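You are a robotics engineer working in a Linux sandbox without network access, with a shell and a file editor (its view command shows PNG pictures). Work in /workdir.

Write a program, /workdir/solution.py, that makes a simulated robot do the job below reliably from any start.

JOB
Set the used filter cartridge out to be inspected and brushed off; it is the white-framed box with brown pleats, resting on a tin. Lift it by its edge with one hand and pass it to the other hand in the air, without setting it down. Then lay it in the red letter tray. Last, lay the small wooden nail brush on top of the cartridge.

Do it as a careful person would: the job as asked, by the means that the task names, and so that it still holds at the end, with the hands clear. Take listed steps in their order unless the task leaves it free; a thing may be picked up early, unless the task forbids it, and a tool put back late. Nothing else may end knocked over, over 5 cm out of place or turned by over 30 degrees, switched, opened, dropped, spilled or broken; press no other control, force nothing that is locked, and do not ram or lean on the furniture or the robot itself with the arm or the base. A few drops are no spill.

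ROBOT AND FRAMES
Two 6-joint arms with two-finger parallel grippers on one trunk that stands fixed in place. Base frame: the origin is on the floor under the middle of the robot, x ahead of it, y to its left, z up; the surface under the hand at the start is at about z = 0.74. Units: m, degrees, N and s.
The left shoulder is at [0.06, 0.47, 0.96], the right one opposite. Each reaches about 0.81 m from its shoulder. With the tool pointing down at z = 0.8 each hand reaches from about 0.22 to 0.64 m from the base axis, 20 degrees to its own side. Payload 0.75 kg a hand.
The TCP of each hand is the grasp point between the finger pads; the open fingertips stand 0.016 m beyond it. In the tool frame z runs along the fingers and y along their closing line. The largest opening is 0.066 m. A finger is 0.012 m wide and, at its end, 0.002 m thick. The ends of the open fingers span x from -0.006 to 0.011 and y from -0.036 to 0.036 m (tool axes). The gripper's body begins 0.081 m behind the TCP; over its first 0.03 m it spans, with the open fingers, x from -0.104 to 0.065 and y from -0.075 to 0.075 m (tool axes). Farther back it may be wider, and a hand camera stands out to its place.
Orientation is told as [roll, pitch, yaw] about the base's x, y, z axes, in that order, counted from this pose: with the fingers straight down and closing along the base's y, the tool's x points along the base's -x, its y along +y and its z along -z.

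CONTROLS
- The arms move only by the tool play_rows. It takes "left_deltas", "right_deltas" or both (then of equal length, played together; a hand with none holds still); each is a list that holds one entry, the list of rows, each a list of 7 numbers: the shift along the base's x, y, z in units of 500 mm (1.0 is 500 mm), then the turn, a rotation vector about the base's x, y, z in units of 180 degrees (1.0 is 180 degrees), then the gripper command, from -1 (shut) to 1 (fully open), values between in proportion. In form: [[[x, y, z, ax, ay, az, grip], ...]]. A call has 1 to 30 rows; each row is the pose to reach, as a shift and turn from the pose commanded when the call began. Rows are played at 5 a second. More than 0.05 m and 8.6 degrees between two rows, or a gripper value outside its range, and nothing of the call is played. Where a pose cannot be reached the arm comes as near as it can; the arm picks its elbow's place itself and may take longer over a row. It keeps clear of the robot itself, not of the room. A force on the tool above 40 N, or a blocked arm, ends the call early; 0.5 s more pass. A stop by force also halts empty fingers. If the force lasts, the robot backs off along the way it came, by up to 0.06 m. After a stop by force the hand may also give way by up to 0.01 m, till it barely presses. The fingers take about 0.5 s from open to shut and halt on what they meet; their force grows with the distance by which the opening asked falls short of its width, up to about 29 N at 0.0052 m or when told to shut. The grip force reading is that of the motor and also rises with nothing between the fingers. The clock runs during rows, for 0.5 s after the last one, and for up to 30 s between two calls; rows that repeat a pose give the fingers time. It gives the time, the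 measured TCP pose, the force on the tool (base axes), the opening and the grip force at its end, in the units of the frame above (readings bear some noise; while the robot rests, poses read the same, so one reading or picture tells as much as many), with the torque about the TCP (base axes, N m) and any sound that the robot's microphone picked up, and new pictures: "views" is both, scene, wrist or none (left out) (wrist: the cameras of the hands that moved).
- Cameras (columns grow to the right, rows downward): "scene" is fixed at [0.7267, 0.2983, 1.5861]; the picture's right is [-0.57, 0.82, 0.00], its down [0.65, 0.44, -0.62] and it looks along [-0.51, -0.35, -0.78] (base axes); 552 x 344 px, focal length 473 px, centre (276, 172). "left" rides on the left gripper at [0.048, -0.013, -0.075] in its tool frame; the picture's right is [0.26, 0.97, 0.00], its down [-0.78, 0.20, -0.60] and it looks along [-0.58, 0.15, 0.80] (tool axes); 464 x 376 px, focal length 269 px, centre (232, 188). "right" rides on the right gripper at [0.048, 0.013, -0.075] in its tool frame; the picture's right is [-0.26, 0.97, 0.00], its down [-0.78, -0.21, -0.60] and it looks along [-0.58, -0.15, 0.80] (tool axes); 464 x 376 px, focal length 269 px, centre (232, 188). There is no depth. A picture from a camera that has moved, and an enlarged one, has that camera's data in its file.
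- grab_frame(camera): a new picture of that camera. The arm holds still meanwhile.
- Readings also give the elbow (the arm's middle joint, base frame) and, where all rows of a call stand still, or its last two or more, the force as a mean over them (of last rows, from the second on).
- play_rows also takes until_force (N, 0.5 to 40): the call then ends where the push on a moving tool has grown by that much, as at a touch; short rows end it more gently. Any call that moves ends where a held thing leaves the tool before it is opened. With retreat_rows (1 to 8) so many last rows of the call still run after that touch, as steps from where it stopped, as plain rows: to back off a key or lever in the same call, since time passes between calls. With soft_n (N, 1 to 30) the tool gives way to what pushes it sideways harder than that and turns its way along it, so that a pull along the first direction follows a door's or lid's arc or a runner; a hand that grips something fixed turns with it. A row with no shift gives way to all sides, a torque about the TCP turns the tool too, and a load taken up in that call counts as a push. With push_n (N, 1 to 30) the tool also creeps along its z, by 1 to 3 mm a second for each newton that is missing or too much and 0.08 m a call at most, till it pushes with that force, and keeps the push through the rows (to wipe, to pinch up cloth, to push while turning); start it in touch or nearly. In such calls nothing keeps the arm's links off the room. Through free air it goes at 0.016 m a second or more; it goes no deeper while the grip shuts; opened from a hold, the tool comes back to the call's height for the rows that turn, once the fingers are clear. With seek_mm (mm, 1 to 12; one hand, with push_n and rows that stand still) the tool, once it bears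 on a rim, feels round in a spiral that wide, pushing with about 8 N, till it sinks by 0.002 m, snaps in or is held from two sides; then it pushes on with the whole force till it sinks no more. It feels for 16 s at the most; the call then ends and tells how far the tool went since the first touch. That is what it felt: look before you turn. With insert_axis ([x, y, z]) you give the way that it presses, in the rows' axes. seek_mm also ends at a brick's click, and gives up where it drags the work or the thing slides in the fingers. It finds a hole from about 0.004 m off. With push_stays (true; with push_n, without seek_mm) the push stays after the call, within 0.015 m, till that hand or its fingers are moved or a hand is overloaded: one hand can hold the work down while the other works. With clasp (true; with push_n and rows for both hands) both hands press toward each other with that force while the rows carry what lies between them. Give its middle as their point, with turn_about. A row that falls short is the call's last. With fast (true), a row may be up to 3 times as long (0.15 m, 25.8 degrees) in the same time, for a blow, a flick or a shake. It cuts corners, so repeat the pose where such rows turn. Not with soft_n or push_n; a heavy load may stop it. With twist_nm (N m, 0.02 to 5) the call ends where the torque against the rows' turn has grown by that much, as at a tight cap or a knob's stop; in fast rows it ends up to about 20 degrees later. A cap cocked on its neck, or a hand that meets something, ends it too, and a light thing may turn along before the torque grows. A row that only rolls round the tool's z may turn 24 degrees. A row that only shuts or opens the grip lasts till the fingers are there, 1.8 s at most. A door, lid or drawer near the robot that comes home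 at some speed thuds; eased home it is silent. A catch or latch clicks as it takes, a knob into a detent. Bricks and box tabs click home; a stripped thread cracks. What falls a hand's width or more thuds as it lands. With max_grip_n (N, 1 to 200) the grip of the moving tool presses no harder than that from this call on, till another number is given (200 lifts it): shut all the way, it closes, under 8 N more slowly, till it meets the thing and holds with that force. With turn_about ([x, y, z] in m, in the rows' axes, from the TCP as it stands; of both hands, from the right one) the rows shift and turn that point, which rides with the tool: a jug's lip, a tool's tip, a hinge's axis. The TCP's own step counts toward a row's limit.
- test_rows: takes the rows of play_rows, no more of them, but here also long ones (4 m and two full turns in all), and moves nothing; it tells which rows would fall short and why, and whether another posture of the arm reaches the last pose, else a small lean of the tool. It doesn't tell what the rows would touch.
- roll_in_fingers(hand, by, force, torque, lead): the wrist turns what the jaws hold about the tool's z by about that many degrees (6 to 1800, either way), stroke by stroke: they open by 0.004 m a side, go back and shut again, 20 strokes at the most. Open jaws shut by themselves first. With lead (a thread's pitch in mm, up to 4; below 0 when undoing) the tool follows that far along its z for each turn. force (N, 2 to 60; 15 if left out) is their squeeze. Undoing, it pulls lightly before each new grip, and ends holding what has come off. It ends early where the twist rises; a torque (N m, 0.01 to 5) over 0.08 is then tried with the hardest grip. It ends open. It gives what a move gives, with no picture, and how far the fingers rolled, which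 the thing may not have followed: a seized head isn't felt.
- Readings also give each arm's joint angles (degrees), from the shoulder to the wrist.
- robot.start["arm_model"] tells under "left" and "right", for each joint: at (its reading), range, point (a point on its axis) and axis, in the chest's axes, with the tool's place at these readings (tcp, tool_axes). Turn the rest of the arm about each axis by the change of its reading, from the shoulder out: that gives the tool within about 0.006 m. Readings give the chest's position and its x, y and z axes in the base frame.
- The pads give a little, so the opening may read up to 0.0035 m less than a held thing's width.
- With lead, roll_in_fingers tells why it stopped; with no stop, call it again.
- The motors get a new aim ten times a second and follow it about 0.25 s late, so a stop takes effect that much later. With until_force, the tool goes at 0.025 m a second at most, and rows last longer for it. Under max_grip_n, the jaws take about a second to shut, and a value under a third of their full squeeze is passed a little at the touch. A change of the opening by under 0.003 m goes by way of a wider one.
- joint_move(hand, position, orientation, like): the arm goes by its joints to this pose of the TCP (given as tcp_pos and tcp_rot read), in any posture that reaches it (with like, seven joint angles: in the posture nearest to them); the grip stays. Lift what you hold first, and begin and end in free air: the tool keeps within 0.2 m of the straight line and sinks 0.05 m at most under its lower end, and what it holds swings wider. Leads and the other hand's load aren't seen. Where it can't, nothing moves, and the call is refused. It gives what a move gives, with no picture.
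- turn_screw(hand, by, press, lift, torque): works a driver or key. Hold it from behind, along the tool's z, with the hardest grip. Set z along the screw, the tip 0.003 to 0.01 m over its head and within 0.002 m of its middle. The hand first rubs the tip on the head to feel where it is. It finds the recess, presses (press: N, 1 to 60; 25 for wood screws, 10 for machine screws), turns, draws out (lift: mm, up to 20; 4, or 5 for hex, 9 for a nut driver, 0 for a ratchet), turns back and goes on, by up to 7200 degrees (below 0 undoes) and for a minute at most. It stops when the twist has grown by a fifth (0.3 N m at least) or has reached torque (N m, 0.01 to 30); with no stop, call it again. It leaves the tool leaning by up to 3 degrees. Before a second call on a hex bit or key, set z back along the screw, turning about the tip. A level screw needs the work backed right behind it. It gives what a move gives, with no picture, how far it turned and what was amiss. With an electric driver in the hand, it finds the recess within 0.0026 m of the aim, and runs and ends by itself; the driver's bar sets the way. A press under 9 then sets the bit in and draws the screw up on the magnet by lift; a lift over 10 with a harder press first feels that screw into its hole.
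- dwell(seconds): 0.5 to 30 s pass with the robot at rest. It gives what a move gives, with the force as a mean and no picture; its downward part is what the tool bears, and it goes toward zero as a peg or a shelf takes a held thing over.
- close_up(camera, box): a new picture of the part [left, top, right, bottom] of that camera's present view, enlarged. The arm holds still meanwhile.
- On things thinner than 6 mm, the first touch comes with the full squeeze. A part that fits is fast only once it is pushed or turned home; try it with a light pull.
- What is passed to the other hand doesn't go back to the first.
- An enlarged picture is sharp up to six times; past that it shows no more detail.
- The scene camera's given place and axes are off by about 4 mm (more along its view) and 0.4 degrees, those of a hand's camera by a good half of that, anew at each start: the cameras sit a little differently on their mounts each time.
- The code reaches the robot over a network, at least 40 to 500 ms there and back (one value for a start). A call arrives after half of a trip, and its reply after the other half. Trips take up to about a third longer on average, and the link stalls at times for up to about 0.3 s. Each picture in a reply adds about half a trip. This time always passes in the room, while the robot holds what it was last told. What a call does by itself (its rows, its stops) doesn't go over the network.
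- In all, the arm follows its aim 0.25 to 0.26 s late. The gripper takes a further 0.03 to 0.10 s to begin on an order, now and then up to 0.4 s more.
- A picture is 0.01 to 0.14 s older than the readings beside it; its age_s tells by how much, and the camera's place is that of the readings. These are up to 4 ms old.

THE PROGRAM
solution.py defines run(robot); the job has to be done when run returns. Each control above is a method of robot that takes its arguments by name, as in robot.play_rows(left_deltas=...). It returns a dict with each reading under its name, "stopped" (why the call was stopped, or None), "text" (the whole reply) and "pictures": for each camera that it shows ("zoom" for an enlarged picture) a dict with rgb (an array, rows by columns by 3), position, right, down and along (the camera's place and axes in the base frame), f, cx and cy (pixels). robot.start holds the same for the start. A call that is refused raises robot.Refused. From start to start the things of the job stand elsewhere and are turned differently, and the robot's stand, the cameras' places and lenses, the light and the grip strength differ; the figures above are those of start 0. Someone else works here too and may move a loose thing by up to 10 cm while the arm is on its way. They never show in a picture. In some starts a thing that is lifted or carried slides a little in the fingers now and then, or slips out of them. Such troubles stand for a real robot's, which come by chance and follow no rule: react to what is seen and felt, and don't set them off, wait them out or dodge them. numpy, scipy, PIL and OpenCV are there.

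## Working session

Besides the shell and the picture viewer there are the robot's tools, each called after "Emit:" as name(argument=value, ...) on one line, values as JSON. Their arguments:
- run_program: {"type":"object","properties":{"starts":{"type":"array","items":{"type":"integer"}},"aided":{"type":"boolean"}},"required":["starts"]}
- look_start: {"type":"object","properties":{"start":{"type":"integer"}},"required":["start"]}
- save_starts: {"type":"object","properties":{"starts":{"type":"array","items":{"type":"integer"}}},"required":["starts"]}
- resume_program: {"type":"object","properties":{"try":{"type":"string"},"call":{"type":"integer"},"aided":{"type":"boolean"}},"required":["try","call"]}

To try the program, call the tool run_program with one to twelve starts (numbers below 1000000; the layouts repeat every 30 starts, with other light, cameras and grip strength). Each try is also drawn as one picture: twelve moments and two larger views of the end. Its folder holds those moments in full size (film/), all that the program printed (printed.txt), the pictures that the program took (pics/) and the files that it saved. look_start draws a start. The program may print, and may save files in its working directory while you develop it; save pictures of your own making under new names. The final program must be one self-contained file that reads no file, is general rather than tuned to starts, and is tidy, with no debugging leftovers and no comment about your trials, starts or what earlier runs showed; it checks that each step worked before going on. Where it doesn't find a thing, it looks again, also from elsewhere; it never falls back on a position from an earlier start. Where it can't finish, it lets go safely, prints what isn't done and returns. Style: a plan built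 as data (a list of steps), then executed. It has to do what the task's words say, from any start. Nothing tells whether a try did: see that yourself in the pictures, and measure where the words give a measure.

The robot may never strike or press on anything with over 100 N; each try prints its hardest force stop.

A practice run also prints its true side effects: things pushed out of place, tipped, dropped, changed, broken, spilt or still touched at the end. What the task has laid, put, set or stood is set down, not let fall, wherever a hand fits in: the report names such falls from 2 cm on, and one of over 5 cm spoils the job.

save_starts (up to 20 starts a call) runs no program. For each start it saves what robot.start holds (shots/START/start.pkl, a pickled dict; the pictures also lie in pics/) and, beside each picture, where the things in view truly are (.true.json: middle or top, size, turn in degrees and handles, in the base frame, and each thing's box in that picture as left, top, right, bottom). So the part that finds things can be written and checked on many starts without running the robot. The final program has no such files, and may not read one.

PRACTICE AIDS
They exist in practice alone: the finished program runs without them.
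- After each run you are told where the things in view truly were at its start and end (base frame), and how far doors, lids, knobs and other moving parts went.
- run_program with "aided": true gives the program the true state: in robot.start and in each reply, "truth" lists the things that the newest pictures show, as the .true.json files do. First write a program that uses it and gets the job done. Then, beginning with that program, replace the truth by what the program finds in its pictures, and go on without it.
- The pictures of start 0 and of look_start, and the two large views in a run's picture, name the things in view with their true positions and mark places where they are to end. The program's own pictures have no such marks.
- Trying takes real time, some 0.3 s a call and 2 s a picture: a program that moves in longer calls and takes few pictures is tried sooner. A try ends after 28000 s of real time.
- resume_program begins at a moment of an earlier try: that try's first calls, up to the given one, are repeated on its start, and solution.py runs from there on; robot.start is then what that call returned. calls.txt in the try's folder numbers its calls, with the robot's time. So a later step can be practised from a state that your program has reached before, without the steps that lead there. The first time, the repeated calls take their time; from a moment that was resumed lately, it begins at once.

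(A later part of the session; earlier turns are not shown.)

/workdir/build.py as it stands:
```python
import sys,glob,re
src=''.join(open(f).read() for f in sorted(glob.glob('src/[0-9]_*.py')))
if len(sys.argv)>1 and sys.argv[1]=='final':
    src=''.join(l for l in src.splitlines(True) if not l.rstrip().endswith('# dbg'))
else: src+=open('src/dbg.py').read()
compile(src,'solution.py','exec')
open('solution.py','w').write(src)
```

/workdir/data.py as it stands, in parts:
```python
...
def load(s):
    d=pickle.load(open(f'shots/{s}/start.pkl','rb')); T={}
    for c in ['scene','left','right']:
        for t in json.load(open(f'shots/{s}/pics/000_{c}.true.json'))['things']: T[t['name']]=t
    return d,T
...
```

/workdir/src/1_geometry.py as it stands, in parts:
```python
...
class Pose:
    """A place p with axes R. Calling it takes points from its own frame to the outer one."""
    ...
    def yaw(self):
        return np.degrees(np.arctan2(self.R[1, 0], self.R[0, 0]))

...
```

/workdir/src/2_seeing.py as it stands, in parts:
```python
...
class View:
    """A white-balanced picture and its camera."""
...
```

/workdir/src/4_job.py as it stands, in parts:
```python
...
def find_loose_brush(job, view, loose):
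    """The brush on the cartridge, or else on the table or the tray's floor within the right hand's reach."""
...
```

View /workdir/m.png

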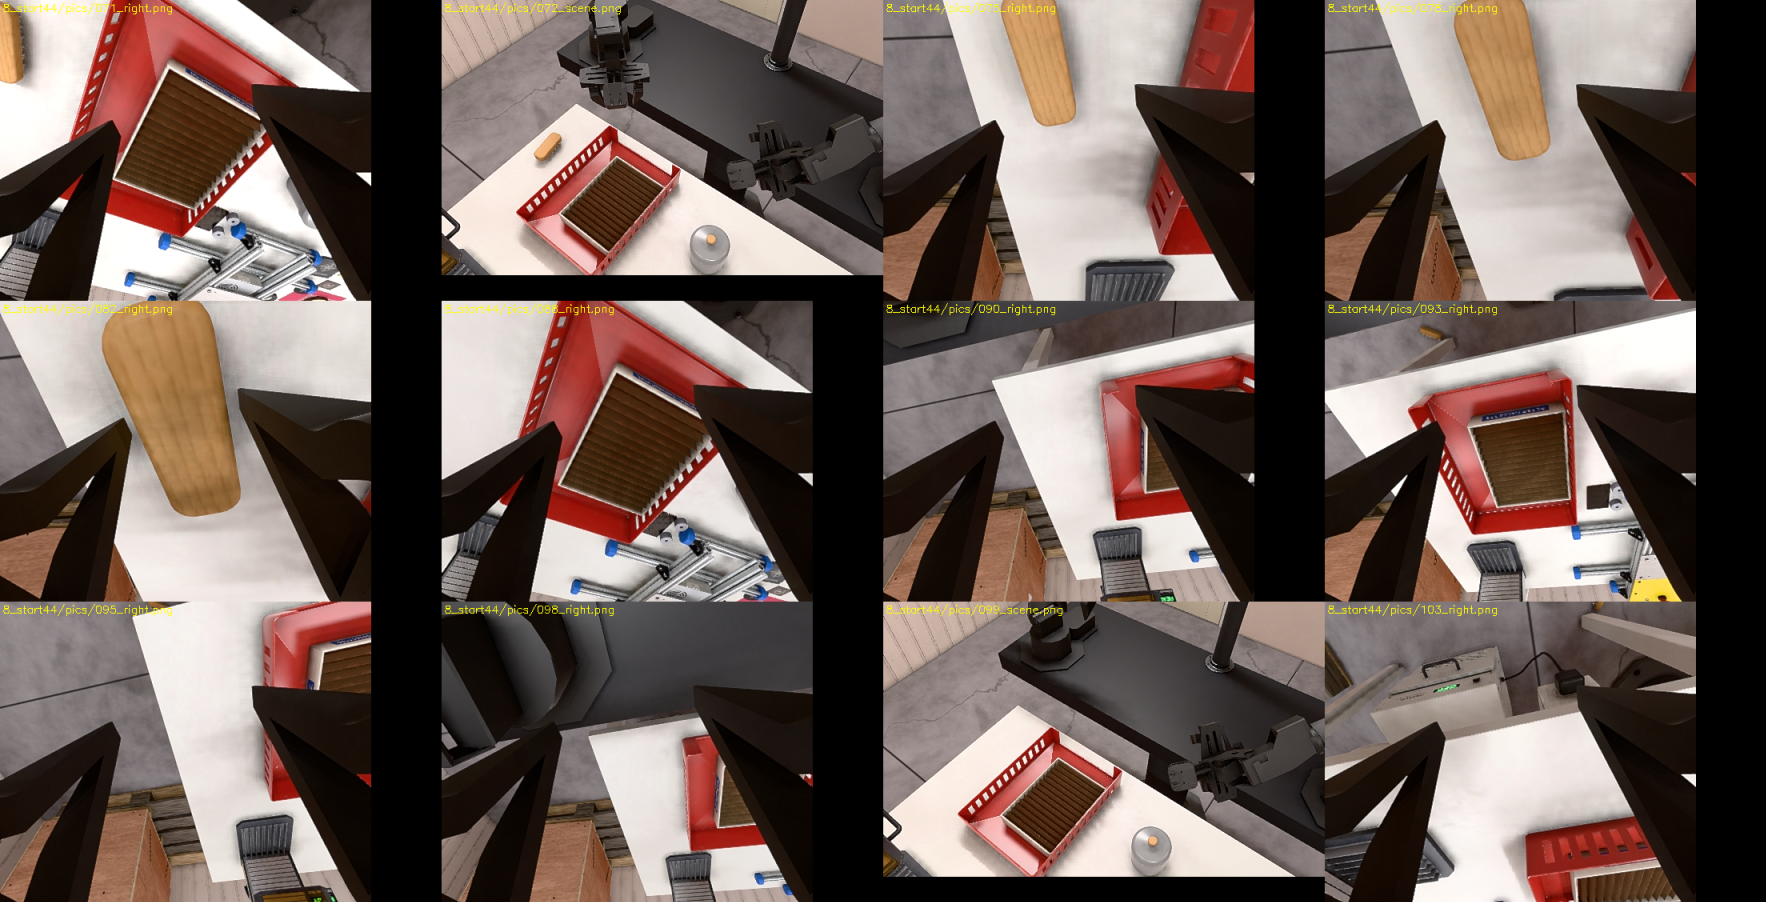

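```bash
cd /workdir && python3 build.py && grep -n "dbg" src/4_job.py | tail -30; grep -h -i "TEXT" runs/01[3-7]*/log.txt | cut -c1-330 | sed 's/^ *[0-9]* *[0-9.]* //' | sort | uniq -c | sort -rn | head -20
```

```text
63:        DBG.face("line up", view, face, seen, arm, edge)  # dbg
72:        DBG.face("lean %.2f" % share, view, seen, face, arm, edge)  # dbg
86:            DBG.face("slide %.3f" % depth, view, face, seen, arm, edge)  # dbg
103:        DBG.see("look", view, seen, share, "cartridge", prior=cartridge)  # dbg
113:            DBG.note("shut", arm)  # dbg
127:    DBG.note("lifted", left)  # dbg
140:    DBG.note("offered", left)  # dbg
142:    if "fail" in SABOTAGE: raise Failed("test")  # dbg
147:    DBG.note("passed", right)  # dbg
164:        DBG.see("watch tray", view, seen, share, "tray")  # dbg
178:        view.tray_share = share  # dbg
190:        DBG.rel("watch %.2f" % view.tray_share, view, tray, cartridge, share, expected)  # dbg
235:    DBG.face("in hand", view, face, seen, arm, edge)  # dbg
276:            DBG.note("stood", right)  # dbg
288:    DBG.note("open", right)  # dbg
294:    DBG.face("propped", view, face, seen, right, lane.edge)  # dbg
296:    DBG.say("edge in tool", (right.tcp.inv() @ (seen or face))(-CARTRIDGE_HALF[2] * UP), "reaching", reaching)  # dbg
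297:    DBG.note("steep", right)  # dbg
300:    DBG.note("drawn", right)  # dbg
302:    DBG.note("low", right, True)  # dbg
317:        DBG.see("survey", view, cartridge, share, "cartridge", prior=job.cartridge)  # dbg
328:    DBG.say("in tray", len(red), outside_by(hull(red), view.project([cartridge.p]))[0], cartridge.tilt())  # dbg
365:    DBG.see("on top", view, brush, share, "brush")  # dbg
366:    DBG.say("levelled", cartridge.p)  # dbg
388:        DBG.see("brush %.2f" % height, view, seen, share, "brush", right)  # dbg
400:    DBG.note("brush up", right)  # dbg
401:    DBG.sabotage(job)  # dbg
419:    DBG.note("brush down", arm)  # dbg
442:        DBG.see("still", view, tray, view.tray_share, "tray")  # dbg
480:    robot = DBG.wrap(robot)  # dbg
      3 TEXT right ["stopped in row 5 (right hand): the force on the tool changed by as much as was asked; the commanded pose now lies on the row's line, as far along as the tool got"]
      2 TEXT right ["stopped in row 7 (right hand): the force on the tool changed by as much as was asked; the commanded pose now lies on the row's line, as far along as the tool got"]
      2 TEXT left ["stopped in row 10 (left hand): the force on the tool changed by as much as was asked; the commanded pose now lies on the row's line, as far along as the tool got"]
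      1 TEXT right ['stopped in row 8 (right hand): the held thing left the tool; the commanded pose is now the measured one']
      1 TEXT right ['right hand out of reach, approached as far as the arm can: row 8 (row 8: joint 5 at its end (1 is at the shoulder); short by 0.009 m and 1.0 degrees)']
      1 TEXT right ['right hand out of reach, approached as far as the arm can: row 2 (row 2: joint 5 at its end (1 is at the shoulder); short by 0.018 m and 0.0 degrees)']
      1 TEXT right ['right hand out of reach, approached as far as the arm can: row 2 (row 2: joint 5 at its end (1 is at the shoulder); short by 0.01 m and 0.0 degrees)']
      1 TEXT right ["stopped in row 8 (right hand): the force on the tool changed by as much as was asked; the commanded pose now lies on the row's line, as far along as the tool got"]
      1 TEXT right ["stopped in row 6 (right hand): the force on the tool changed by as much as was asked; the commanded pose now lies on the row's line, as far along as the tool got"]
      1 TEXT right ["stopped in row 4 (right hand): the force on the tool changed by as much as was asked; the commanded pose now lies on the row's line, as far along as the tool got"]
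      1 TEXT left ["stopped in row 11 (left hand): the force on the tool changed by as much as was asked; the commanded pose now lies on the row's line, as far along as the tool got"]
```

Emit:
run_program(starts=[44], aided=true)

```text
start 44: the program ran to its end; ended at 140 s after 108 calls; force stops 0; side effects: none; picture: runs/019_start44/film.png
truly, at the start (base frame, m): used filter cassette middle [0.42, 0.15, 0.87], turned -90.0 degrees; offcut tray top [0.46, -0.15, 0.744], turned -90.0 degrees; nail brush middle [0.432, -0.39, 0.757], turned -170.0 degrees; letter tray middle [0.46, -0.15, 0.772], turned -90.0 degrees; metal card middle [0.619, 0.041, 0.743], turned -90.0 degrees
truly, at the end (base frame, m): used filter cassette middle [0.458, -0.112, 0.764], turned -90.0 degrees; offcut tray top [0.46, -0.147, 0.744], turned -90.0 degrees; nail brush middle [0.461, -0.116, 0.801], turned -135.0 degrees; lid middle [0.42, 0.148, 0.828], turned -90.0 degrees; key ring tin middle [0.42, 0.148, 0.78], turned -90.0 degrees; letter tray middle [0.46, -0.147, 0.772], turned -90.0 degrees
truly, parts that move: amber laser shield slides from 0 (shut) to 165 (open) mm: 165 at the start, 165 to 165 on the way, 165 at the end
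Done.
```

```bash
cd /workdir && tail -22 runs/019_start44/log.txt | cut -c1-250; grep -B6 -A10 "held thing left" runs/*/log.txt | cut -c1-260; for d in runs/01[3-9]*; do n=$(grep -c "brush up" $d/log.txt 2>/dev/null); [ "$n" != "1" ] && echo $d $n; done; grep -h "brush up" runs/01[2-9]*/log.txt | cut -c1-200
```

```text
 65  80.7 on top none | brus [0.432, -0.39, 0.757] y-170.0 t0 z[0.74, 0.774]
 65  80.7 levelled [ 0.4598 -0.1128  0.7532]
 66  80.7 find brush p [ 0.44  -0.372  0.757] yaw 10 tilt 0 share 0.98 err [ 8. 18.  0.] 
 69  86.2 brush 0.09 p [ 0.434 -0.391  0.756] yaw 7 tilt 1 share 0.81 err [ 2. -1. -1.] in tool [  8. -19.  99.]
 72  89.7 brush 0.04 p [ 0.434 -0.391  0.756] yaw 7 tilt 2 share 0.86 err [ 2. -1. -1.] in tool [ 1.  1. 54.]
 75  93.1 brush 0.00 p [ 0.432 -0.392  0.756] yaw 7 tilt 1 share 0.86 err [ 0. -2. -1.] in tool [ 2.  0. 13.]
 78  97.5 brush up r [ 0.438 -0.39   0.865] [0.1, -0.2, 6.7] o 0.0002 g 24.3 | brus [0.428, -0.402, 0.757] y172.0 t0 z[0.74, 0.774] [0.46, -0.147, 0.772]
 81 101.6 survey p [ 0.47  -0.115  0.759] yaw -3 tilt 3 share 0.86 err [12. -3. -5.] 
 81 101.6 on top none | brus [0.428, -0.402, 0.757] y172.0 t0 z[0.74, 0.774]
 81 101.6 levelled [ 0.4601 -0.1123  0.7535]
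 83 104.2 find brush p [ 0.425 -0.408  0.757] yaw 169 tilt 0 share 1.01 err [-3. -6.  0.] 
 87 110.4 brush 0.09 p [ 0.43  -0.404  0.757] yaw 170 tilt 1 share 0.96 err [ 2. -2. -0.] in tool [ -6.   5. 100.]
 89 112.4 brush 0.04 p [ 0.429 -0.404  0.756] yaw 170 tilt 1 share 0.88 err [ 1. -2. -1.] in tool [-0. -0. 56.]
 92 115.7 brush 0.00 p [ 0.428 -0.404  0.756] yaw 169 tilt 1 share 0.89 err [ 0. -2. -1.] in tool [-0.  1. 13.]
 95 120.0 brush up r [ 0.433 -0.404  0.866] [-0.1, 0.3, -10.4] o 0.0348 g 33.6 | brus [0.433, -0.404, 0.854] y173.0 t0 z[0.837, 0.871] [0.46, -0.147, 0.772]
 96 120.0 still p [ 0.474 -0.15   0.74 ] yaw 3 tilt 0 share 0.92 err [14. -3. -0.] 
 97 123.8 FORCE right [-19.6, -18.4, -2.1]
 99 127.2 TEXT right ["stopped in row 6 (right hand): the force on the tool changed by as much as was asked; the commanded pose now lies on the row's line, as far along as the tool got"]
100 127.2 brush down r [ 0.461 -0.114  0.812] [0.2, 0.2, 42.2] o 0.0348 g 33.2 | brus [0.461, -0.117, 0.801] y-135.0 t1 z[0.784, 0.818] [0.46, -0.147, 0.772]
104 133.4 survey p [ 0.47  -0.114  0.759] yaw -3 tilt 3 share 0.83 err [12. -2. -5.] 
104 133.4 on top p [ 0.462 -0.118  0.792] yaw 43 tilt 0 share 1.01 err [ 1. -2. -9.] 
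104 133.4 levelled [ 0.4591 -0.1121  0.7533]
runs/016_start20/log.txt- 82 122.4 on top none | brus [0.334, -0.365, 0.758] y-92.0 t90 z[0.74, 0.776]
runs/016_start20/log.txt- 82 122.4 levelled [ 0.4546 -0.1079  0.7537]
runs/016_start20/log.txt- 84 125.3 find brush p [ 0.347 -0.369  0.757] yaw 89 tilt 0 share 0.91 err [13. -4. -1.] 
runs/016_start20/log.txt- 87 131.6 brush 0.09 p [ 0.338 -0.382  0.781] yaw 90 tilt 93 share 0.59 err [  4. -17.  23.] in tool [10. 10. 76.]
runs/016_start20/log.txt- 89 134.0 brush 0.04 p [ 0.335 -0.366  0.757] yaw 91 tilt 78 share 0.86 err [ 1. -1. -1.] in tool [-15.   3.  81.]
runs/016_start20/log.txt- 92 138.1 brush 0.00 p [ 0.335 -0.366  0.757] yaw 91 tilt 78 share 0.67 err [ 1. -1. -1.] in tool [ 1. -0. 10.]
runs/016_start20/log.txt: 94 143.1 TEXT right ['stopped in row 8 (right hand): the held thing left the tool; the commanded pose is now the measured one']
runs/016_start20/log.txt- 95 143.1 brush up r [ 0.338 -0.362  0.862] [-0.3, -0.4, 91.2] o 0.0001 g 23.0 | brus [0.342, -0.368, 0.758] y-90.0 t90 z[0.74, 0.776] [0.46, -0.149, 0.772]
runs/016_start20/log.txt- 98 148.1 survey p [ 0.461 -0.114  0.755] yaw 1 tilt 2 share 0.86 err [ 6.  1. -9.] 
runs/016_start20/log.txt- 98 148.1 on top none | brus [0.342, -0.368, 0.758] y-90.0 t90 z[0.74, 0.776]
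runs/016_start20/log.txt- 98 148.1 levelled [ 0.4541 -0.1079  0.753 ]
runs/016_start20/log.txt- 99 148.1 find brush p [ 0.344 -0.36   0.757] yaw 88 tilt 0 share 0.81 err [ 2.  8. -1.] 
runs/016_start20/log.txt-102 154.0 brush 0.09 p [ 0.343 -0.382  0.781] yaw 92 tilt 87 share 0.52 err [  1. -14.  23.] in tool [23. -1. 78.]
runs/016_start20/log.txt-104 156.5 brush 0.04 p [ 0.342 -0.369  0.755] yaw 92 tilt 78 share 0.88 err [ 0. -1. -3.] in tool [-13.   1.  82.]
runs/016_start20/log.txt-107 160.5 brush 0.00 p [ 0.343 -0.368  0.772] yaw 93 tilt 88 share 0.61 err [ 1.  0. 14.] in tool [-1.  1. -4.]
runs/016_start20/log.txt-110 165.7 brush up r [ 0.345 -0.367  0.866] [0.0, 0.4, 92.5] o 0.0332 g 33.7 | brus [0.345, -0.366, 0.856] y-89.0 t90 z[0.838, 0.875] [0.46, -0.149, 0.772]
runs/016_start20/log.txt-111 165.7 still p [ 0.461 -0.155  0.74 ] yaw -1 tilt 0 share 0.95 err [ 1. -6. -0.] 
runs/013_start0
runs/013_start2
runs/013_start28
runs/013_start4
runs/013_start5
runs/013_start6
runs/014_start10
runs/014_start11
runs/014_start12
runs/014_start13
runs/014_start28
runs/014_start7
runs/014_start8
runs/014_start9
runs/015_start12
runs/015_start4
runs/015_start9
runs/016_start14 2
runs/016_start15 2
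runs/016_start16 4
runs/016_start18 2
runs/016_start20 3
runs/016_start23 2
runs/016_start24 2
runs/016_start26 2
runs/017_start19 0
runs/017_start21 0
runs/017_start27 0
runs/018_start40
runs/018_start41
runs/018_start42
runs/018_start43
runs/018_start44
runs/018_start45
runs/018_start46
runs/018_start47
runs/018_start48
runs/018_start49
runs/019_start44 2
 78 118.9 brush up r [ 0.437 -0.389  0.866] [-0.2, 0.1, 6.3] o 0.0348 g 32.7 | brus [0.438, -0.39, 0.854] y-170.0 t0 z[0.837, 0.871] [0.46, -0.15, 0.772]
 99 152.6 brush up r [ 0.427 -0.433  0.864] [-0.1, 0.8, 20.5] o 0.0349 g 32.8 | brus [0.428, -0.433, 0.859] y-157.0 t179 z[0.841, 0.876] [0.46, -0.15, 0.772]
 79 109.3 brush up r [ 0.502 -0.378  0.866] [-0.2, -0.4, 57.0] o 0.0349 g 33.0 | brus [0.504, -0.375, 0.85] y-124.0 t0 z[0.833, 0.867] [0.388, -0.144, 0.772]
100 140.8 brush up r [ 0.389 -0.241  0.862] [0.3, -0.2, -0.5] o 0.035 g 32.7 | brus [0.388, -0.237, 0.836] y179.0 t3 z[0.816, 0.855] [0.387, -0.157, 0.772]
 72  91.0 brush up r [ 0.412 -0.379  0.869] [-0.3, -0.3, 23.4] o 0.0658 g 0.1 | brus [0.348, -0.349, 0.757] y-162.0 t0 z[0.74, 0.774] [0.41, -0.15, 0.772]
 88 111.7 brush up r [ 0.358 -0.344  0.868] [0.4, 0.0, 20.2] o 0.0349 g 25.9 | brus [0.353, -0.348, 0.856] y-162.0 t0 z[0.839, 0.874] [0.41, -0.15, 0.772]
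108 137.7 brush up r [ 0.389 -0.324  0.866] [-0.2, 0.1, 2.3] o 0.0 g 19.2 | brus [0.38, -0.382, 0.766] y-175.0 t123 z[0.741, 0.791] [0.41, -0.149, 0.772]
124 158.8 brush up r [ 0.389 -0.405  0.869] [-0.2, -0.2, 5.4] o 0.0354 g 26.1 | brus [0.383, -0.407, 0.863] y-176.0 t180 z[0.846, 0.88] [0.41, -0.149, 0.772]
 77 111.7 brush up r [ 0.451 -0.375  0.867] [-0.2, 0.1, -1.5] o 0.0347 g 33.5 | brus [0.45, -0.374, 0.858] y-1.0 t0 z[0.841, 0.875] [0.41, -0.149, 0.772]
100 150.9 brush up r [ 0.422 -0.23   0.857] [0.2, -0.1, 1.3] o 0.035 g 32.4 | brus [0.42, -0.227, 0.837] y2.0 t1 z[0.819, 0.855] [0.413, -0.147, 0.772]
 75 110.5 brush up r [ 0.36  -0.364  0.868] [-0.2, 0.0, 85.8] o 0.0351 g 32.9 | brus [0.36, -0.365, 0.859] y-96.0 t0 z[0.842, 0.877] [0.46, -0.149, 0.772]
 95 143.1 brush up r [ 0.338 -0.362  0.862] [-0.3, -0.4, 91.2] o 0.0001 g 23.0 | brus [0.342, -0.368, 0.758] y-90.0 t90 z[0.74, 0.776] [0.46, -0.149, 0.772]
110 165.7 brush up r [ 0.345 -0.367  0.866] [0.0, 0.4, 92.5] o 0.0332 g 33.7 | brus [0.345, -0.366, 0.856] y-89.0 t90 z[0.838, 0.875] [0.46, -0.149, 0.772]
 79 109.8 brush up r [ 0.397 -0.433  0.869] [0.3, -0.3, -41.8] o 0.0351 g 26.3 | brus [0.397, -0.433, 0.858] y134.0 t1 z[0.841, 0.875] [0.46, -0.197, 0.772]
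102 143.3 brush up r [ 0.487 -0.217  0.867] [-0.1, 0.3, -39.0] o 0.035 g 25.8 | brus [0.486, -0.216, 0.856] y137.0 t0 z[0.839, 0.873] [0.46, -0.197, 0.772]
 76 102.0 brush up r [ 0.471 -0.399  0.864] [0.1, -0.3, -35.6] o 0.0354 g 32.3 | brus [0.472, -0.4, 0.848] y146.0 t0 z[0.831, 0.865] [0.41, -0.149, 0.772]
 98 132.2 brush up r [ 0.452 -0.187  0.863] [-0.2, 0.1, -31.8] o 0.0351 g 32.1 | brus [0.453, -0.189, 0.85] y150.0 t0 z[0.832, 0.867] [0.41, -0.149, 0.772]
 81 116.0 brush up r [ 0.477 -0.418  0.869] [0.1, 0.0, -77.2] o 0.0352 g 32.9 | brus [0.476, -0.419, 0.857] y107.0 t0 z[0.84, 0.874] [0.46, -0.199, 0.772]
103 153.0 brush up r [ 0.39  -0.352  0.87 ] [0.2, -0.4, -1.1] o 0.0348 g 33.1 | brus [0.388, -0.356, 0.857] y-177.0 t0 z[0.84, 0.875] [0.464, -0.184, 0.772]
 78  97.5 brush up r [ 0.438 -0.39   0.865] [0.1, -0.2, 6.7] o 0.0002 g 24.3 | brus [0.428, -0.402, 0.757] y172.0 t0 z[0.74, 0.774] [0.46, -0.147, 0.772]
 95 120.0 brush up r [ 0.433 -0.404  0.866] [-0.1, 0.3, -10.4] o 0.0348 g 33.6 | brus [0.433, -0.404, 0.854] y173.0 t0 z[0.837, 0.871] [0.46, -0.147, 0.772]
```

```bash
cd /workdir && cat > solution.py <<'E'
def run(robot):
    print(robot.start["text"])
    for k in range(4):
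        r = robot.grab_frame(camera="scene")
        print([(t["centre"], t["tilt"], t["yaw"]) for t in r["truth"] if "brush" in t["name"]])
    print(robot.dwell(seconds=1.5)["text"])
E
```

```text
(no output)
```

Emit:
resume_program(try="018_start44", call=68, aided=true)

```text
start 44: the program ran to its end; ended at 100 s after 5 calls; force stops 0; side effects: dust brush was dropped, not set down; nail brush was let fall 5 cm into its place; picture: runs/020_start44/film.png
truly, at the start (base frame, m): used filter cassette middle [0.42, 0.15, 0.87], turned -90.0 degrees; offcut tray top [0.46, -0.15, 0.744], turned -90.0 degrees; nail brush middle [0.432, -0.39, 0.757], turned -170.0 degrees; letter tray middle [0.46, -0.15, 0.772], turned -90.0 degrees; metal card middle [0.619, 0.041, 0.743], turned -90.0 degrees
truly, at the end (base frame, m): used filter cassette middle [0.457, -0.115, 0.764], turned -90.0 degrees; offcut tray top [0.46, -0.149, 0.744], turned -90.0 degrees; nail brush middle [0.412, -0.298, 0.758], turned 175.0 degrees; lid middle [0.421, 0.148, 0.828], turned -90.0 degrees; key ring tin middle [0.421, 0.148, 0.78], turned -90.0 degrees; letter tray middle [0.46, -0.149, 0.772], turned -90.0 degrees; metal card middle [0.619, 0.041, 0.743], turned -90.0 degrees; slatted aluminium tray middle [0.849, -0.278, 0.76], turned -91.0 degrees; amber laser shield middle [0.822, -0.275, 1.06], slid to 0.165 (shut 0.0, open 0.165)
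truly, parts that move: amber laser shield slides from 0 (shut) to 165 (open) mm: 165 at the start, 165 to 165 on the way, 165 at the end
time: 96.8
left_tcp_pos: [0.2634, 0.1386, 0.9841]
left_tcp_rot: [-44.5, -0.5, -30.6]
left_contact_force: [-1.8, 0.8, 0.5]
left_ft_torque: [-0.01, -0.01, -0.02]
left_opening: 0.0658
left_grip_force: 0.1
left_joint angles: [37.6, 2.9, 0.0, 112.7, 49.0, 67.1, -14.5]
left_elbow: [0.1181, 0.4216, 1.2576]
right_tcp_pos: [0.438, -0.3899, 0.8675]
right_tcp_rot: [0.1, 0.2, 6.6]
right_contact_force: [-1.5, -0.6, -10.7]
right_ft_torque: [0.13, -0.4, -0.03]
right_opening: 0.0
right_grip_force: 23.7
right_joint angles: [11.9, 15.4, 0.0, 108.2, 0.1, 56.6, 5.1]
right_elbow: [0.1948, -0.4423, 1.2327]
right joints allow a turn about the tool's z of: [170.0, -180.0]
chest position: [0.0, -0.0001, 0.96]
chest axes: [[1.0, 0.0, 0.0], [0.0, 1.0, 0.0], [0.0, 0.0, 1.0]]
[([0.412, -0.298, 0.758], 81, 175.0)]
[([0.412, -0.298, 0.758], 81, 175.0)]
[([0.412, -0.298, 0.758], 81, 175.0)]
[([0.412, -0.298, 0.758], 81, 175.0)]
time: 99.5
left_tcp_pos: [0.2634, 0.1385, 0.9841]
left_tcp_rot: [-44.5, -0.4, -30.6]
left_contact_force: [-2.5, 1.3, 1.2]
left_mean force: [-1.25, 1.07, 0.61]
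left_ft_torque: [0.03, -0.05, -0.02]
left_opening: 0.0658
left_grip_force: 0.0
left_joint angles: [37.6, 2.9, 0.0, 112.7, 49.0, 67.1, -14.5]
left_elbow: [0.1181, 0.4216, 1.2576]
right_tcp_pos: [0.4389, -0.3896, 0.8688]
right_tcp_rot: [0.1, 0.0, 6.6]
right_contact_force: [0.3, 0.8, -9.0]
right_mean force: [-0.36, 0.08, -9.62]
right_ft_torque: [0.12, -0.33, -0.02]
right_opening: 0.0
right_grip_force: 24.2
right_joint angles: [11.9, 15.3, 0.0, 108.0, 0.1, 56.7, 5.2]
right_elbow: [0.1951, -0.44, 1.2342]
chest position: [0.0, -0.0001, 0.96]
chest axes: [[1.0, 0.0, 0.0], [0.0, 1.0, 0.0], [0.0, 0.0, 1.0]]
```

```bash
cd /workdir && cat > solution.py <<'E'
import numpy as np
def B(r): return [(t["centre"], t["tilt"], t["yaw"]) for t in r.get("truth", []) if "brush" in t["name"]]
def run(robot):
    g = 2*0.054/0.066-1
    r = robot.play_rows(right_deltas=[[[0,0,0,0,0,0,-1]]*4])
    print(r["time"], r["right_opening"], r["right_grip_force"], r["right_tcp_pos"])
    for k in range(10):
        r = robot.play_rows(right_deltas=[[[0,0,0.024,0,0,0,-1]]], views="scene")
        print(r["time"], r["right_opening"], r["right_grip_force"], r["right_tcp_pos"], B(r), r["stopped"])
    r = robot.dwell(seconds=1.5); print(r["right_opening"])
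E
```

```text
(no output)
```

Emit:
resume_program(try="018_start44", call=66, aided=true)

```text
start 44: the program ran to its end; ended at 105 s after 12 calls; force stops 0; side effects: nail brush was let fall 4 cm into its place; picture: runs/021_start44/film.png
truly, at the start (base frame, m): used filter cassette middle [0.42, 0.15, 0.87], turned -90.0 degrees; offcut tray top [0.46, -0.15, 0.744], turned -90.0 degrees; nail brush middle [0.432, -0.39, 0.757], turned -170.0 degrees; letter tray middle [0.46, -0.15, 0.772], turned -90.0 degrees; metal card middle [0.619, 0.041, 0.743], turned -90.0 degrees
truly, at the end (base frame, m): used filter cassette middle [0.457, -0.115, 0.764], turned -90.0 degrees; offcut tray top [0.46, -0.149, 0.744], turned -90.0 degrees; nail brush middle [0.414, -0.349, 0.757], turned -170.0 degrees; lid middle [0.421, 0.148, 0.828], turned -90.0 degrees; key ring tin middle [0.421, 0.148, 0.78], turned -90.0 degrees; letter tray middle [0.46, -0.149, 0.772], turned -90.0 degrees; metal card middle [0.619, 0.041, 0.743], turned -90.0 degrees
truly, parts that move: amber laser shield slides from 0 (shut) to 165 (open) mm: 165 at the start, 165 to 165 on the way, 165 at the end
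94.2 0.035 33.2 [0.434, -0.3915, 0.7687]
95.0 0.035 32.9 [0.431, -0.3919, 0.7695] [([0.429, -0.393, 0.757], 1, -170.0)] None
95.9 0.035 33.2 [0.4266, -0.393, 0.7756] [([0.425, -0.394, 0.764], 2, -170.0)] None
96.7 0.035 32.8 [0.4261, -0.3934, 0.7876] [([0.424, -0.394, 0.776], 2, -170.0)] None
97.6 0.035 32.9 [0.4241, -0.3941, 0.7976] [([0.422, -0.395, 0.786], 2, -170.0)] None
98.4 0.035 33.0 [0.4239, -0.3942, 0.8089] [([0.422, -0.395, 0.797], 2, -170.0)] None
99.3 0.0361 0.5 [0.4242, -0.3939, 0.822] [([0.422, -0.395, 0.804], 3, -171.0)] None
100.5 0.0 23.5 [0.4266, -0.3934, 0.8344] [([0.414, -0.349, 0.757], 180, -170.0)] stopped in row 1 (right hand): the held thing left the tool; the commanded pose is now the measured one
101.3 0.0 23.9 [0.421, -0.3946, 0.835] [([0.414, -0.349, 0.757], 180, -170.0)] None
102.2 0.0 23.9 [0.4201, -0.3951, 0.8438] [([0.414, -0.349, 0.757], 180, -170.0)] None
103.0 0.0 24.0 [0.4206, -0.3949, 0.8556] [([0.414, -0.349, 0.757], 180, -170.0)] None
0.0
```

```bash
cd /workdir && cat > solution.py <<'E'
import numpy as np
def B(r): return [(t["centre"], t["tilt"], t["yaw"]) for t in r.get("truth", []) if "brush" in t["name"]]
def run(robot):
    rng = np.random.default_rng()
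    F = 6
    kw = dict(max_grip_n=F) if F else {}
    d = list(rng.normal(0, 0.002, 2))
    r = robot.play_rows(right_deltas=[[[*d,0,0,0,0,-1]]*4], **kw)
    print("F", F, r["time"], r["right_opening"], r["right_grip_force"])
    rows = [[0,0,0.04*k+0.02,0,0,0,-1] for k in (0,1,2,3,4,5,5)]
    r = robot.play_rows(right_deltas=[rows])
    print(r["time"], r["right_opening"], r["right_grip_force"], r["right_tcp_pos"], r["stopped"])
    r = robot.dwell(seconds=1.5); print(r["right_opening"])
E
```

```text
(no output)
```

Emit:
resume_program(try="018_start44", call=66, aided=true)

```text
start 44: the program ran to its end; ended at 99 s after 3 calls; force stops 0; side effects: dust brush is still touched; picture: runs/022_start44/film.png
truly, at the start (base frame, m): used filter cassette middle [0.42, 0.15, 0.87], turned -90.0 degrees; offcut tray top [0.46, -0.15, 0.744], turned -90.0 degrees; nail brush middle [0.432, -0.39, 0.757], turned -170.0 degrees; letter tray middle [0.46, -0.15, 0.772], turned -90.0 degrees; metal card middle [0.619, 0.041, 0.743], turned -90.0 degrees
truly, at the end (base frame, m): used filter cassette middle [0.457, -0.115, 0.764], turned -90.0 degrees; offcut tray top [0.46, -0.149, 0.744], turned -90.0 degrees; nail brush middle [0.424, -0.393, 0.851], turned -170.0 degrees; lid middle [0.421, 0.148, 0.828], turned -90.0 degrees; key ring tin middle [0.421, 0.148, 0.78], turned -90.0 degrees; letter tray middle [0.46, -0.149, 0.772], turned -90.0 degrees; grey spacer middle [0.588, 0.084, 0.748], turned -90.0 degrees; metal card middle [0.619, 0.041, 0.743], turned -90.0 degrees
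F 6 95.2 0.0355 6.7
97.2 0.0355 6.8 [0.4251, -0.392, 0.8604] None
0.0355
```

Emit:
resume_program(try="018_start44", call=66, aided=true)

```text
start 44: the program ran to its end; ended at 98 s after 3 calls; force stops 0; side effects: dust brush is still touched; picture: runs/023_start44/film.png
truly, at the start (base frame, m): used filter cassette middle [0.42, 0.15, 0.87], turned -90.0 degrees; offcut tray top [0.46, -0.15, 0.744], turned -90.0 degrees; nail brush middle [0.432, -0.39, 0.757], turned -170.0 degrees; letter tray middle [0.46, -0.15, 0.772], turned -90.0 degrees; metal card middle [0.619, 0.041, 0.743], turned -90.0 degrees
truly, at the end (base frame, m): used filter cassette middle [0.457, -0.115, 0.764], turned -90.0 degrees; offcut tray top [0.46, -0.149, 0.744], turned -90.0 degrees; nail brush middle [0.424, -0.393, 0.851], turned -170.0 degrees; lid middle [0.421, 0.148, 0.828], turned -90.0 degrees; key ring tin middle [0.421, 0.148, 0.78], turned -90.0 degrees; letter tray middle [0.46, -0.149, 0.772], turned -90.0 degrees; grey spacer middle [0.588, 0.084, 0.748], turned -90.0 degrees; metal card middle [0.619, 0.041, 0.743], turned -90.0 degrees
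F 6 94.0 0.0358 8.5
96.0 0.0356 7.0 [0.425, -0.3916, 0.8604] None
0.0356
```

Emit:
resume_program(try="018_start44", call=66, aided=true)

```text
start 44: the program ran to its end; ended at 98 s after 3 calls; force stops 0; side effects: dust brush is still touched; picture: runs/024_start44/film.png
truly, at the start (base frame, m): used filter cassette middle [0.42, 0.15, 0.87], turned -90.0 degrees; offcut tray top [0.46, -0.15, 0.744], turned -90.0 degrees; nail brush middle [0.432, -0.39, 0.757], turned -170.0 degrees; letter tray middle [0.46, -0.15, 0.772], turned -90.0 degrees; metal card middle [0.619, 0.041, 0.743], turned -90.0 degrees
truly, at the end (base frame, m): used filter cassette middle [0.457, -0.115, 0.764], turned -90.0 degrees; offcut tray top [0.46, -0.149, 0.744], turned -90.0 degrees; nail brush middle [0.426, -0.392, 0.852], turned -170.0 degrees; lid middle [0.421, 0.148, 0.828], turned -90.0 degrees; key ring tin middle [0.421, 0.148, 0.78], turned -90.0 degrees; letter tray middle [0.46, -0.149, 0.772], turned -90.0 degrees; grey spacer middle [0.588, 0.084, 0.748], turned -90.0 degrees; metal card middle [0.619, 0.041, 0.743], turned -90.0 degrees; slatted aluminium tray middle [0.849, -0.278, 0.76], turned -91.0 degrees
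F 6 94.0 0.036 8.8
96.0 0.0355 6.7 [0.4266, -0.3912, 0.8605] None
0.0355
```

Emit:
resume_program(try="018_start44", call=66, aided=true)

```text
start 44: the program ran to its end; ended at 99 s after 3 calls; force stops 0; side effects: dust brush was dropped, not set down; nail brush was let fall 7 cm into its place; picture: runs/025_start44/film.png
truly, at the start (base frame, m): used filter cassette middle [0.42, 0.15, 0.87], turned -90.0 degrees; offcut tray top [0.46, -0.15, 0.744], turned -90.0 degrees; nail brush middle [0.432, -0.39, 0.757], turned -170.0 degrees; letter tray middle [0.46, -0.15, 0.772], turned -90.0 degrees; metal card middle [0.619, 0.041, 0.743], turned -90.0 degrees
truly, at the end (base frame, m): used filter cassette middle [0.457, -0.115, 0.764], turned -90.0 degrees; offcut tray top [0.46, -0.149, 0.744], turned -90.0 degrees; nail brush middle [0.419, -0.379, 0.758], turned -139.0 degrees; lid middle [0.421, 0.148, 0.828], turned -90.0 degrees; key ring tin middle [0.421, 0.148, 0.78], turned -90.0 degrees; letter tray middle [0.46, -0.149, 0.772], turned -90.0 degrees; grey spacer middle [0.588, 0.084, 0.748], turned -90.0 degrees; metal card middle [0.619, 0.041, 0.743], turned -90.0 degrees
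F 6 94.0 0.0358 0.5
97.0 0.0199 0.1 [0.4263, -0.3911, 0.8621] stopped in row 7 (right hand): the held thing left the tool; the commanded pose is now the measured one
0.0
```

```bash
cd /workdir && cat > solution.py <<'E'
import numpy as np
def B(r): return [(t["centre"], t["tilt"], t["yaw"]) for t in r.get("truth", []) if "brush" in t["name"]]
def run(robot):
    rng = np.random.default_rng()
    F = 6
    kw = dict(max_grip_n=F) if F else {}
    d = list(rng.normal(0, 0.002, 2))
    r = robot.play_rows(right_deltas=[[[*d,0,0,0,0,-1]]*4], **kw)
    rows = [[0,0,0.04*k+0.02,0,0,0,-1] for k in (0,1,2,3,4,5,5)]
    r = robot.play_rows(right_deltas=[rows])
    out = [r["right_opening"]]
    for k in range(4):
        if r["right_opening"] < 0.03: break
        r = robot.play_rows(right_deltas=[[[0.02*j*(-1)**k,0,0,0,0,0,-1] for j in (1,2,3,4,4)]])
        out.append(r["right_opening"])
    print("F", F, out, r["right_tcp_pos"], r["stopped"])
    r = robot.dwell(seconds=1.5)
E
```

```text
(no output)
```

Emit:
resume_program(try="018_start44", call=66, aided=true)

```text
start 44: the program ran to its end; ended at 106 s after 7 calls; force stops 0; side effects: dust brush is still touched; picture: runs/026_start44/film.png
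truly, at the start (base frame, m): used filter cassette middle [0.42, 0.15, 0.87], turned -90.0 degrees; offcut tray top [0.46, -0.15, 0.744], turned -90.0 degrees; nail brush middle [0.432, -0.39, 0.757], turned -170.0 degrees; letter tray middle [0.46, -0.15, 0.772], turned -90.0 degrees; metal card middle [0.619, 0.041, 0.743], turned -90.0 degrees
truly, at the end (base frame, m): used filter cassette middle [0.457, -0.115, 0.764], turned -90.0 degrees; offcut tray top [0.46, -0.149, 0.744], turned -90.0 degrees; nail brush middle [0.429, -0.394, 0.855], turned -170.0 degrees; lid middle [0.421, 0.148, 0.828], turned -90.0 degrees; key ring tin middle [0.421, 0.148, 0.78], turned -90.0 degrees; letter tray middle [0.46, -0.149, 0.772], turned -90.0 degrees; grey spacer middle [0.588, 0.084, 0.748], turned -90.0 degrees; metal card middle [0.619, 0.041, 0.743], turned -90.0 degrees; slatted aluminium tray middle [0.849, -0.278, 0.76], turned -91.0 degrees
truly, parts that move: amber laser shield slides from 0 (shut) to 165 (open) mm: 165 at the start, 165 to 165 on the way, 165 at the end
F 6 [0.0357, 0.0357, 0.0357, 0.0357, 0.0357] [0.4309, -0.3932, 0.8642] None
```

Emit:
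resume_program(try="018_start44", call=66, aided=true)

```text
start 44: the program ran to its end; ended at 106 s after 7 calls; force stops 0; side effects: dust brush is still touched; picture: runs/027_start44/film.png
truly, at the start (base frame, m): used filter cassette middle [0.42, 0.15, 0.87], turned -90.0 degrees; offcut tray top [0.46, -0.15, 0.744], turned -90.0 degrees; nail brush middle [0.432, -0.39, 0.757], turned -170.0 degrees; letter tray middle [0.46, -0.15, 0.772], turned -90.0 degrees; metal card middle [0.619, 0.041, 0.743], turned -90.0 degrees
truly, at the end (base frame, m): used filter cassette middle [0.457, -0.115, 0.764], turned -90.0 degrees; offcut tray top [0.46, -0.149, 0.744], turned -90.0 degrees; nail brush middle [0.429, -0.395, 0.854], turned -170.0 degrees; lid middle [0.421, 0.148, 0.828], turned -90.0 degrees; key ring tin middle [0.421, 0.148, 0.78], turned -90.0 degrees; letter tray middle [0.46, -0.149, 0.772], turned -90.0 degrees; grey spacer middle [0.588, 0.084, 0.748], turned -90.0 degrees; metal card middle [0.619, 0.041, 0.743], turned -90.0 degrees; slatted aluminium tray middle [0.849, -0.278, 0.76], turned -91.0 degrees
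truly, parts that move: amber laser shield slides from 0 (shut) to 165 (open) mm: 165 at the start, 165 to 165 on the way, 165 at the end
F 6 [0.0355, 0.0355, 0.0355, 0.0355, 0.0355] [0.4305, -0.3942, 0.8642] None
```

Emit:
resume_program(try="018_start44", call=66, aided=true)

```text
start 44: the program ran to its end; ended at 106 s after 7 calls; force stops 0; side effects: dust brush is still touched; picture: runs/028_start44/film.png
truly, at the start (base frame, m): used filter cassette middle [0.42, 0.15, 0.87], turned -90.0 degrees; offcut tray top [0.46, -0.15, 0.744], turned -90.0 degrees; nail brush middle [0.432, -0.39, 0.757], turned -170.0 degrees; letter tray middle [0.46, -0.15, 0.772], turned -90.0 degrees; metal card middle [0.619, 0.041, 0.743], turned -90.0 degrees
truly, at the end (base frame, m): used filter cassette middle [0.457, -0.115, 0.764], turned -90.0 degrees; offcut tray top [0.46, -0.149, 0.744], turned -90.0 degrees; nail brush middle [0.429, -0.394, 0.854], turned -170.0 degrees; lid middle [0.421, 0.148, 0.828], turned -90.0 degrees; key ring tin middle [0.421, 0.148, 0.78], turned -90.0 degrees; letter tray middle [0.46, -0.149, 0.772], turned -90.0 degrees; grey spacer middle [0.588, 0.084, 0.748], turned -90.0 degrees; metal card middle [0.619, 0.041, 0.743], turned -90.0 degrees; slatted aluminium tray middle [0.849, -0.278, 0.76], turned -91.0 degrees
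truly, parts that move: amber laser shield slides from 0 (shut) to 165 (open) mm: 165 at the start, 165 to 165 on the way, 165 at the end
F 6 [0.0355, 0.0355, 0.0355, 0.0355, 0.0355] [0.4307, -0.3934, 0.8638] None
```

Emit:
resume_program(try="018_start44", call=66, aided=true)

```text
start 44: the program ran to its end; ended at 105 s after 7 calls; force stops 0; side effects: dust brush is still touched; picture: runs/029_start44/film.png
truly, at the start (base frame, m): used filter cassette middle [0.42, 0.15, 0.87], turned -90.0 degrees; offcut tray top [0.46, -0.15, 0.744], turned -90.0 degrees; nail brush middle [0.432, -0.39, 0.757], turned -170.0 degrees; letter tray middle [0.46, -0.15, 0.772], turned -90.0 degrees; metal card middle [0.619, 0.041, 0.743], turned -90.0 degrees
truly, at the end (base frame, m): used filter cassette middle [0.457, -0.115, 0.764], turned -90.0 degrees; offcut tray top [0.46, -0.149, 0.744], turned -90.0 degrees; nail brush middle [0.43, -0.396, 0.849], turned -170.0 degrees; lid middle [0.421, 0.148, 0.828], turned -90.0 degrees; key ring tin middle [0.421, 0.148, 0.78], turned -90.0 degrees; letter tray middle [0.46, -0.149, 0.772], turned -90.0 degrees; grey spacer middle [0.588, 0.084, 0.748], turned -90.0 degrees; metal card middle [0.619, 0.041, 0.743], turned -90.0 degrees; slatted aluminium tray middle [0.849, -0.278, 0.76], turned -91.0 degrees
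truly, parts that move: amber laser shield slides from 0 (shut) to 165 (open) mm: 165 at the start, 165 to 165 on the way, 165 at the end
F 6 [0.0355, 0.0355, 0.0355, 0.0355, 0.0355] [0.4287, -0.3955, 0.864] None
```

```bash
cd /workdir && python3 build.py final && cat > t19.py <<'E'
import json, sys, glob, numpy as np, cv2
from PIL import Image
import solution as S
from types import SimpleNamespace as N
job = N(cartridge=S.Pose([0.457,-0.115,0.764]), right=N(shoulder=np.array([0.06,-0.47,0.96])))
for f in sorted(glob.glob('runs/018_start44/pics/*.json')):
    n = int(f.split('/')[-1][:3])
    if n < 88 or n > 120: continue
    j = json.load(open(f))
    if n == 88: print(j)
    pic = dict(j); pic['rgb'] = np.array(Image.open(f[:-4]+'png').convert('RGB'))
    scene = 'scene' in f
    try:
        v = S.View(pic, None if scene else 'right')
    except Exception as e:
        print(e); break
    p, s = S.find_loose_brush(job, v, not scene)
    print(f.split('/')[-1], p and (p.p.round(3), round(p.yaw())), round(s,2))
E
python3 t19.py
```

```text
{'position': [0.2784, -0.2139, 1.0497], 'right': [-0.4292, 0.9032, -0.0094], 'down': [0.7281, 0.3521, 0.5881], 'along': [0.5344, 0.2455, -0.8087], 'f': 269.3, 'cx': 232.0, 'cy': 188.0, 'age_s': 0.037}
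088_right.json None 0.0
090_right.json None 0.0
093_right.json None 0.0
095_right.json (array([ 0.602, -0.525,  0.757]), 89) 0.43
098_right.json None 0.0
099_scene.json None 0.0
103_right.json None 0.0
108_right.json None 0.0
109_scene.json None 0.0
111_right.json None 0.0
113_right.json None 0.0
116_right.json (array([ 0.602, -0.525,  0.757]), 87) 0.41
118_right.json None 0.0
119_scene.json None 0.0
```

```bash
cd /workdir && cmp solution.py final_v1.py && echo same
```

```text
same
```

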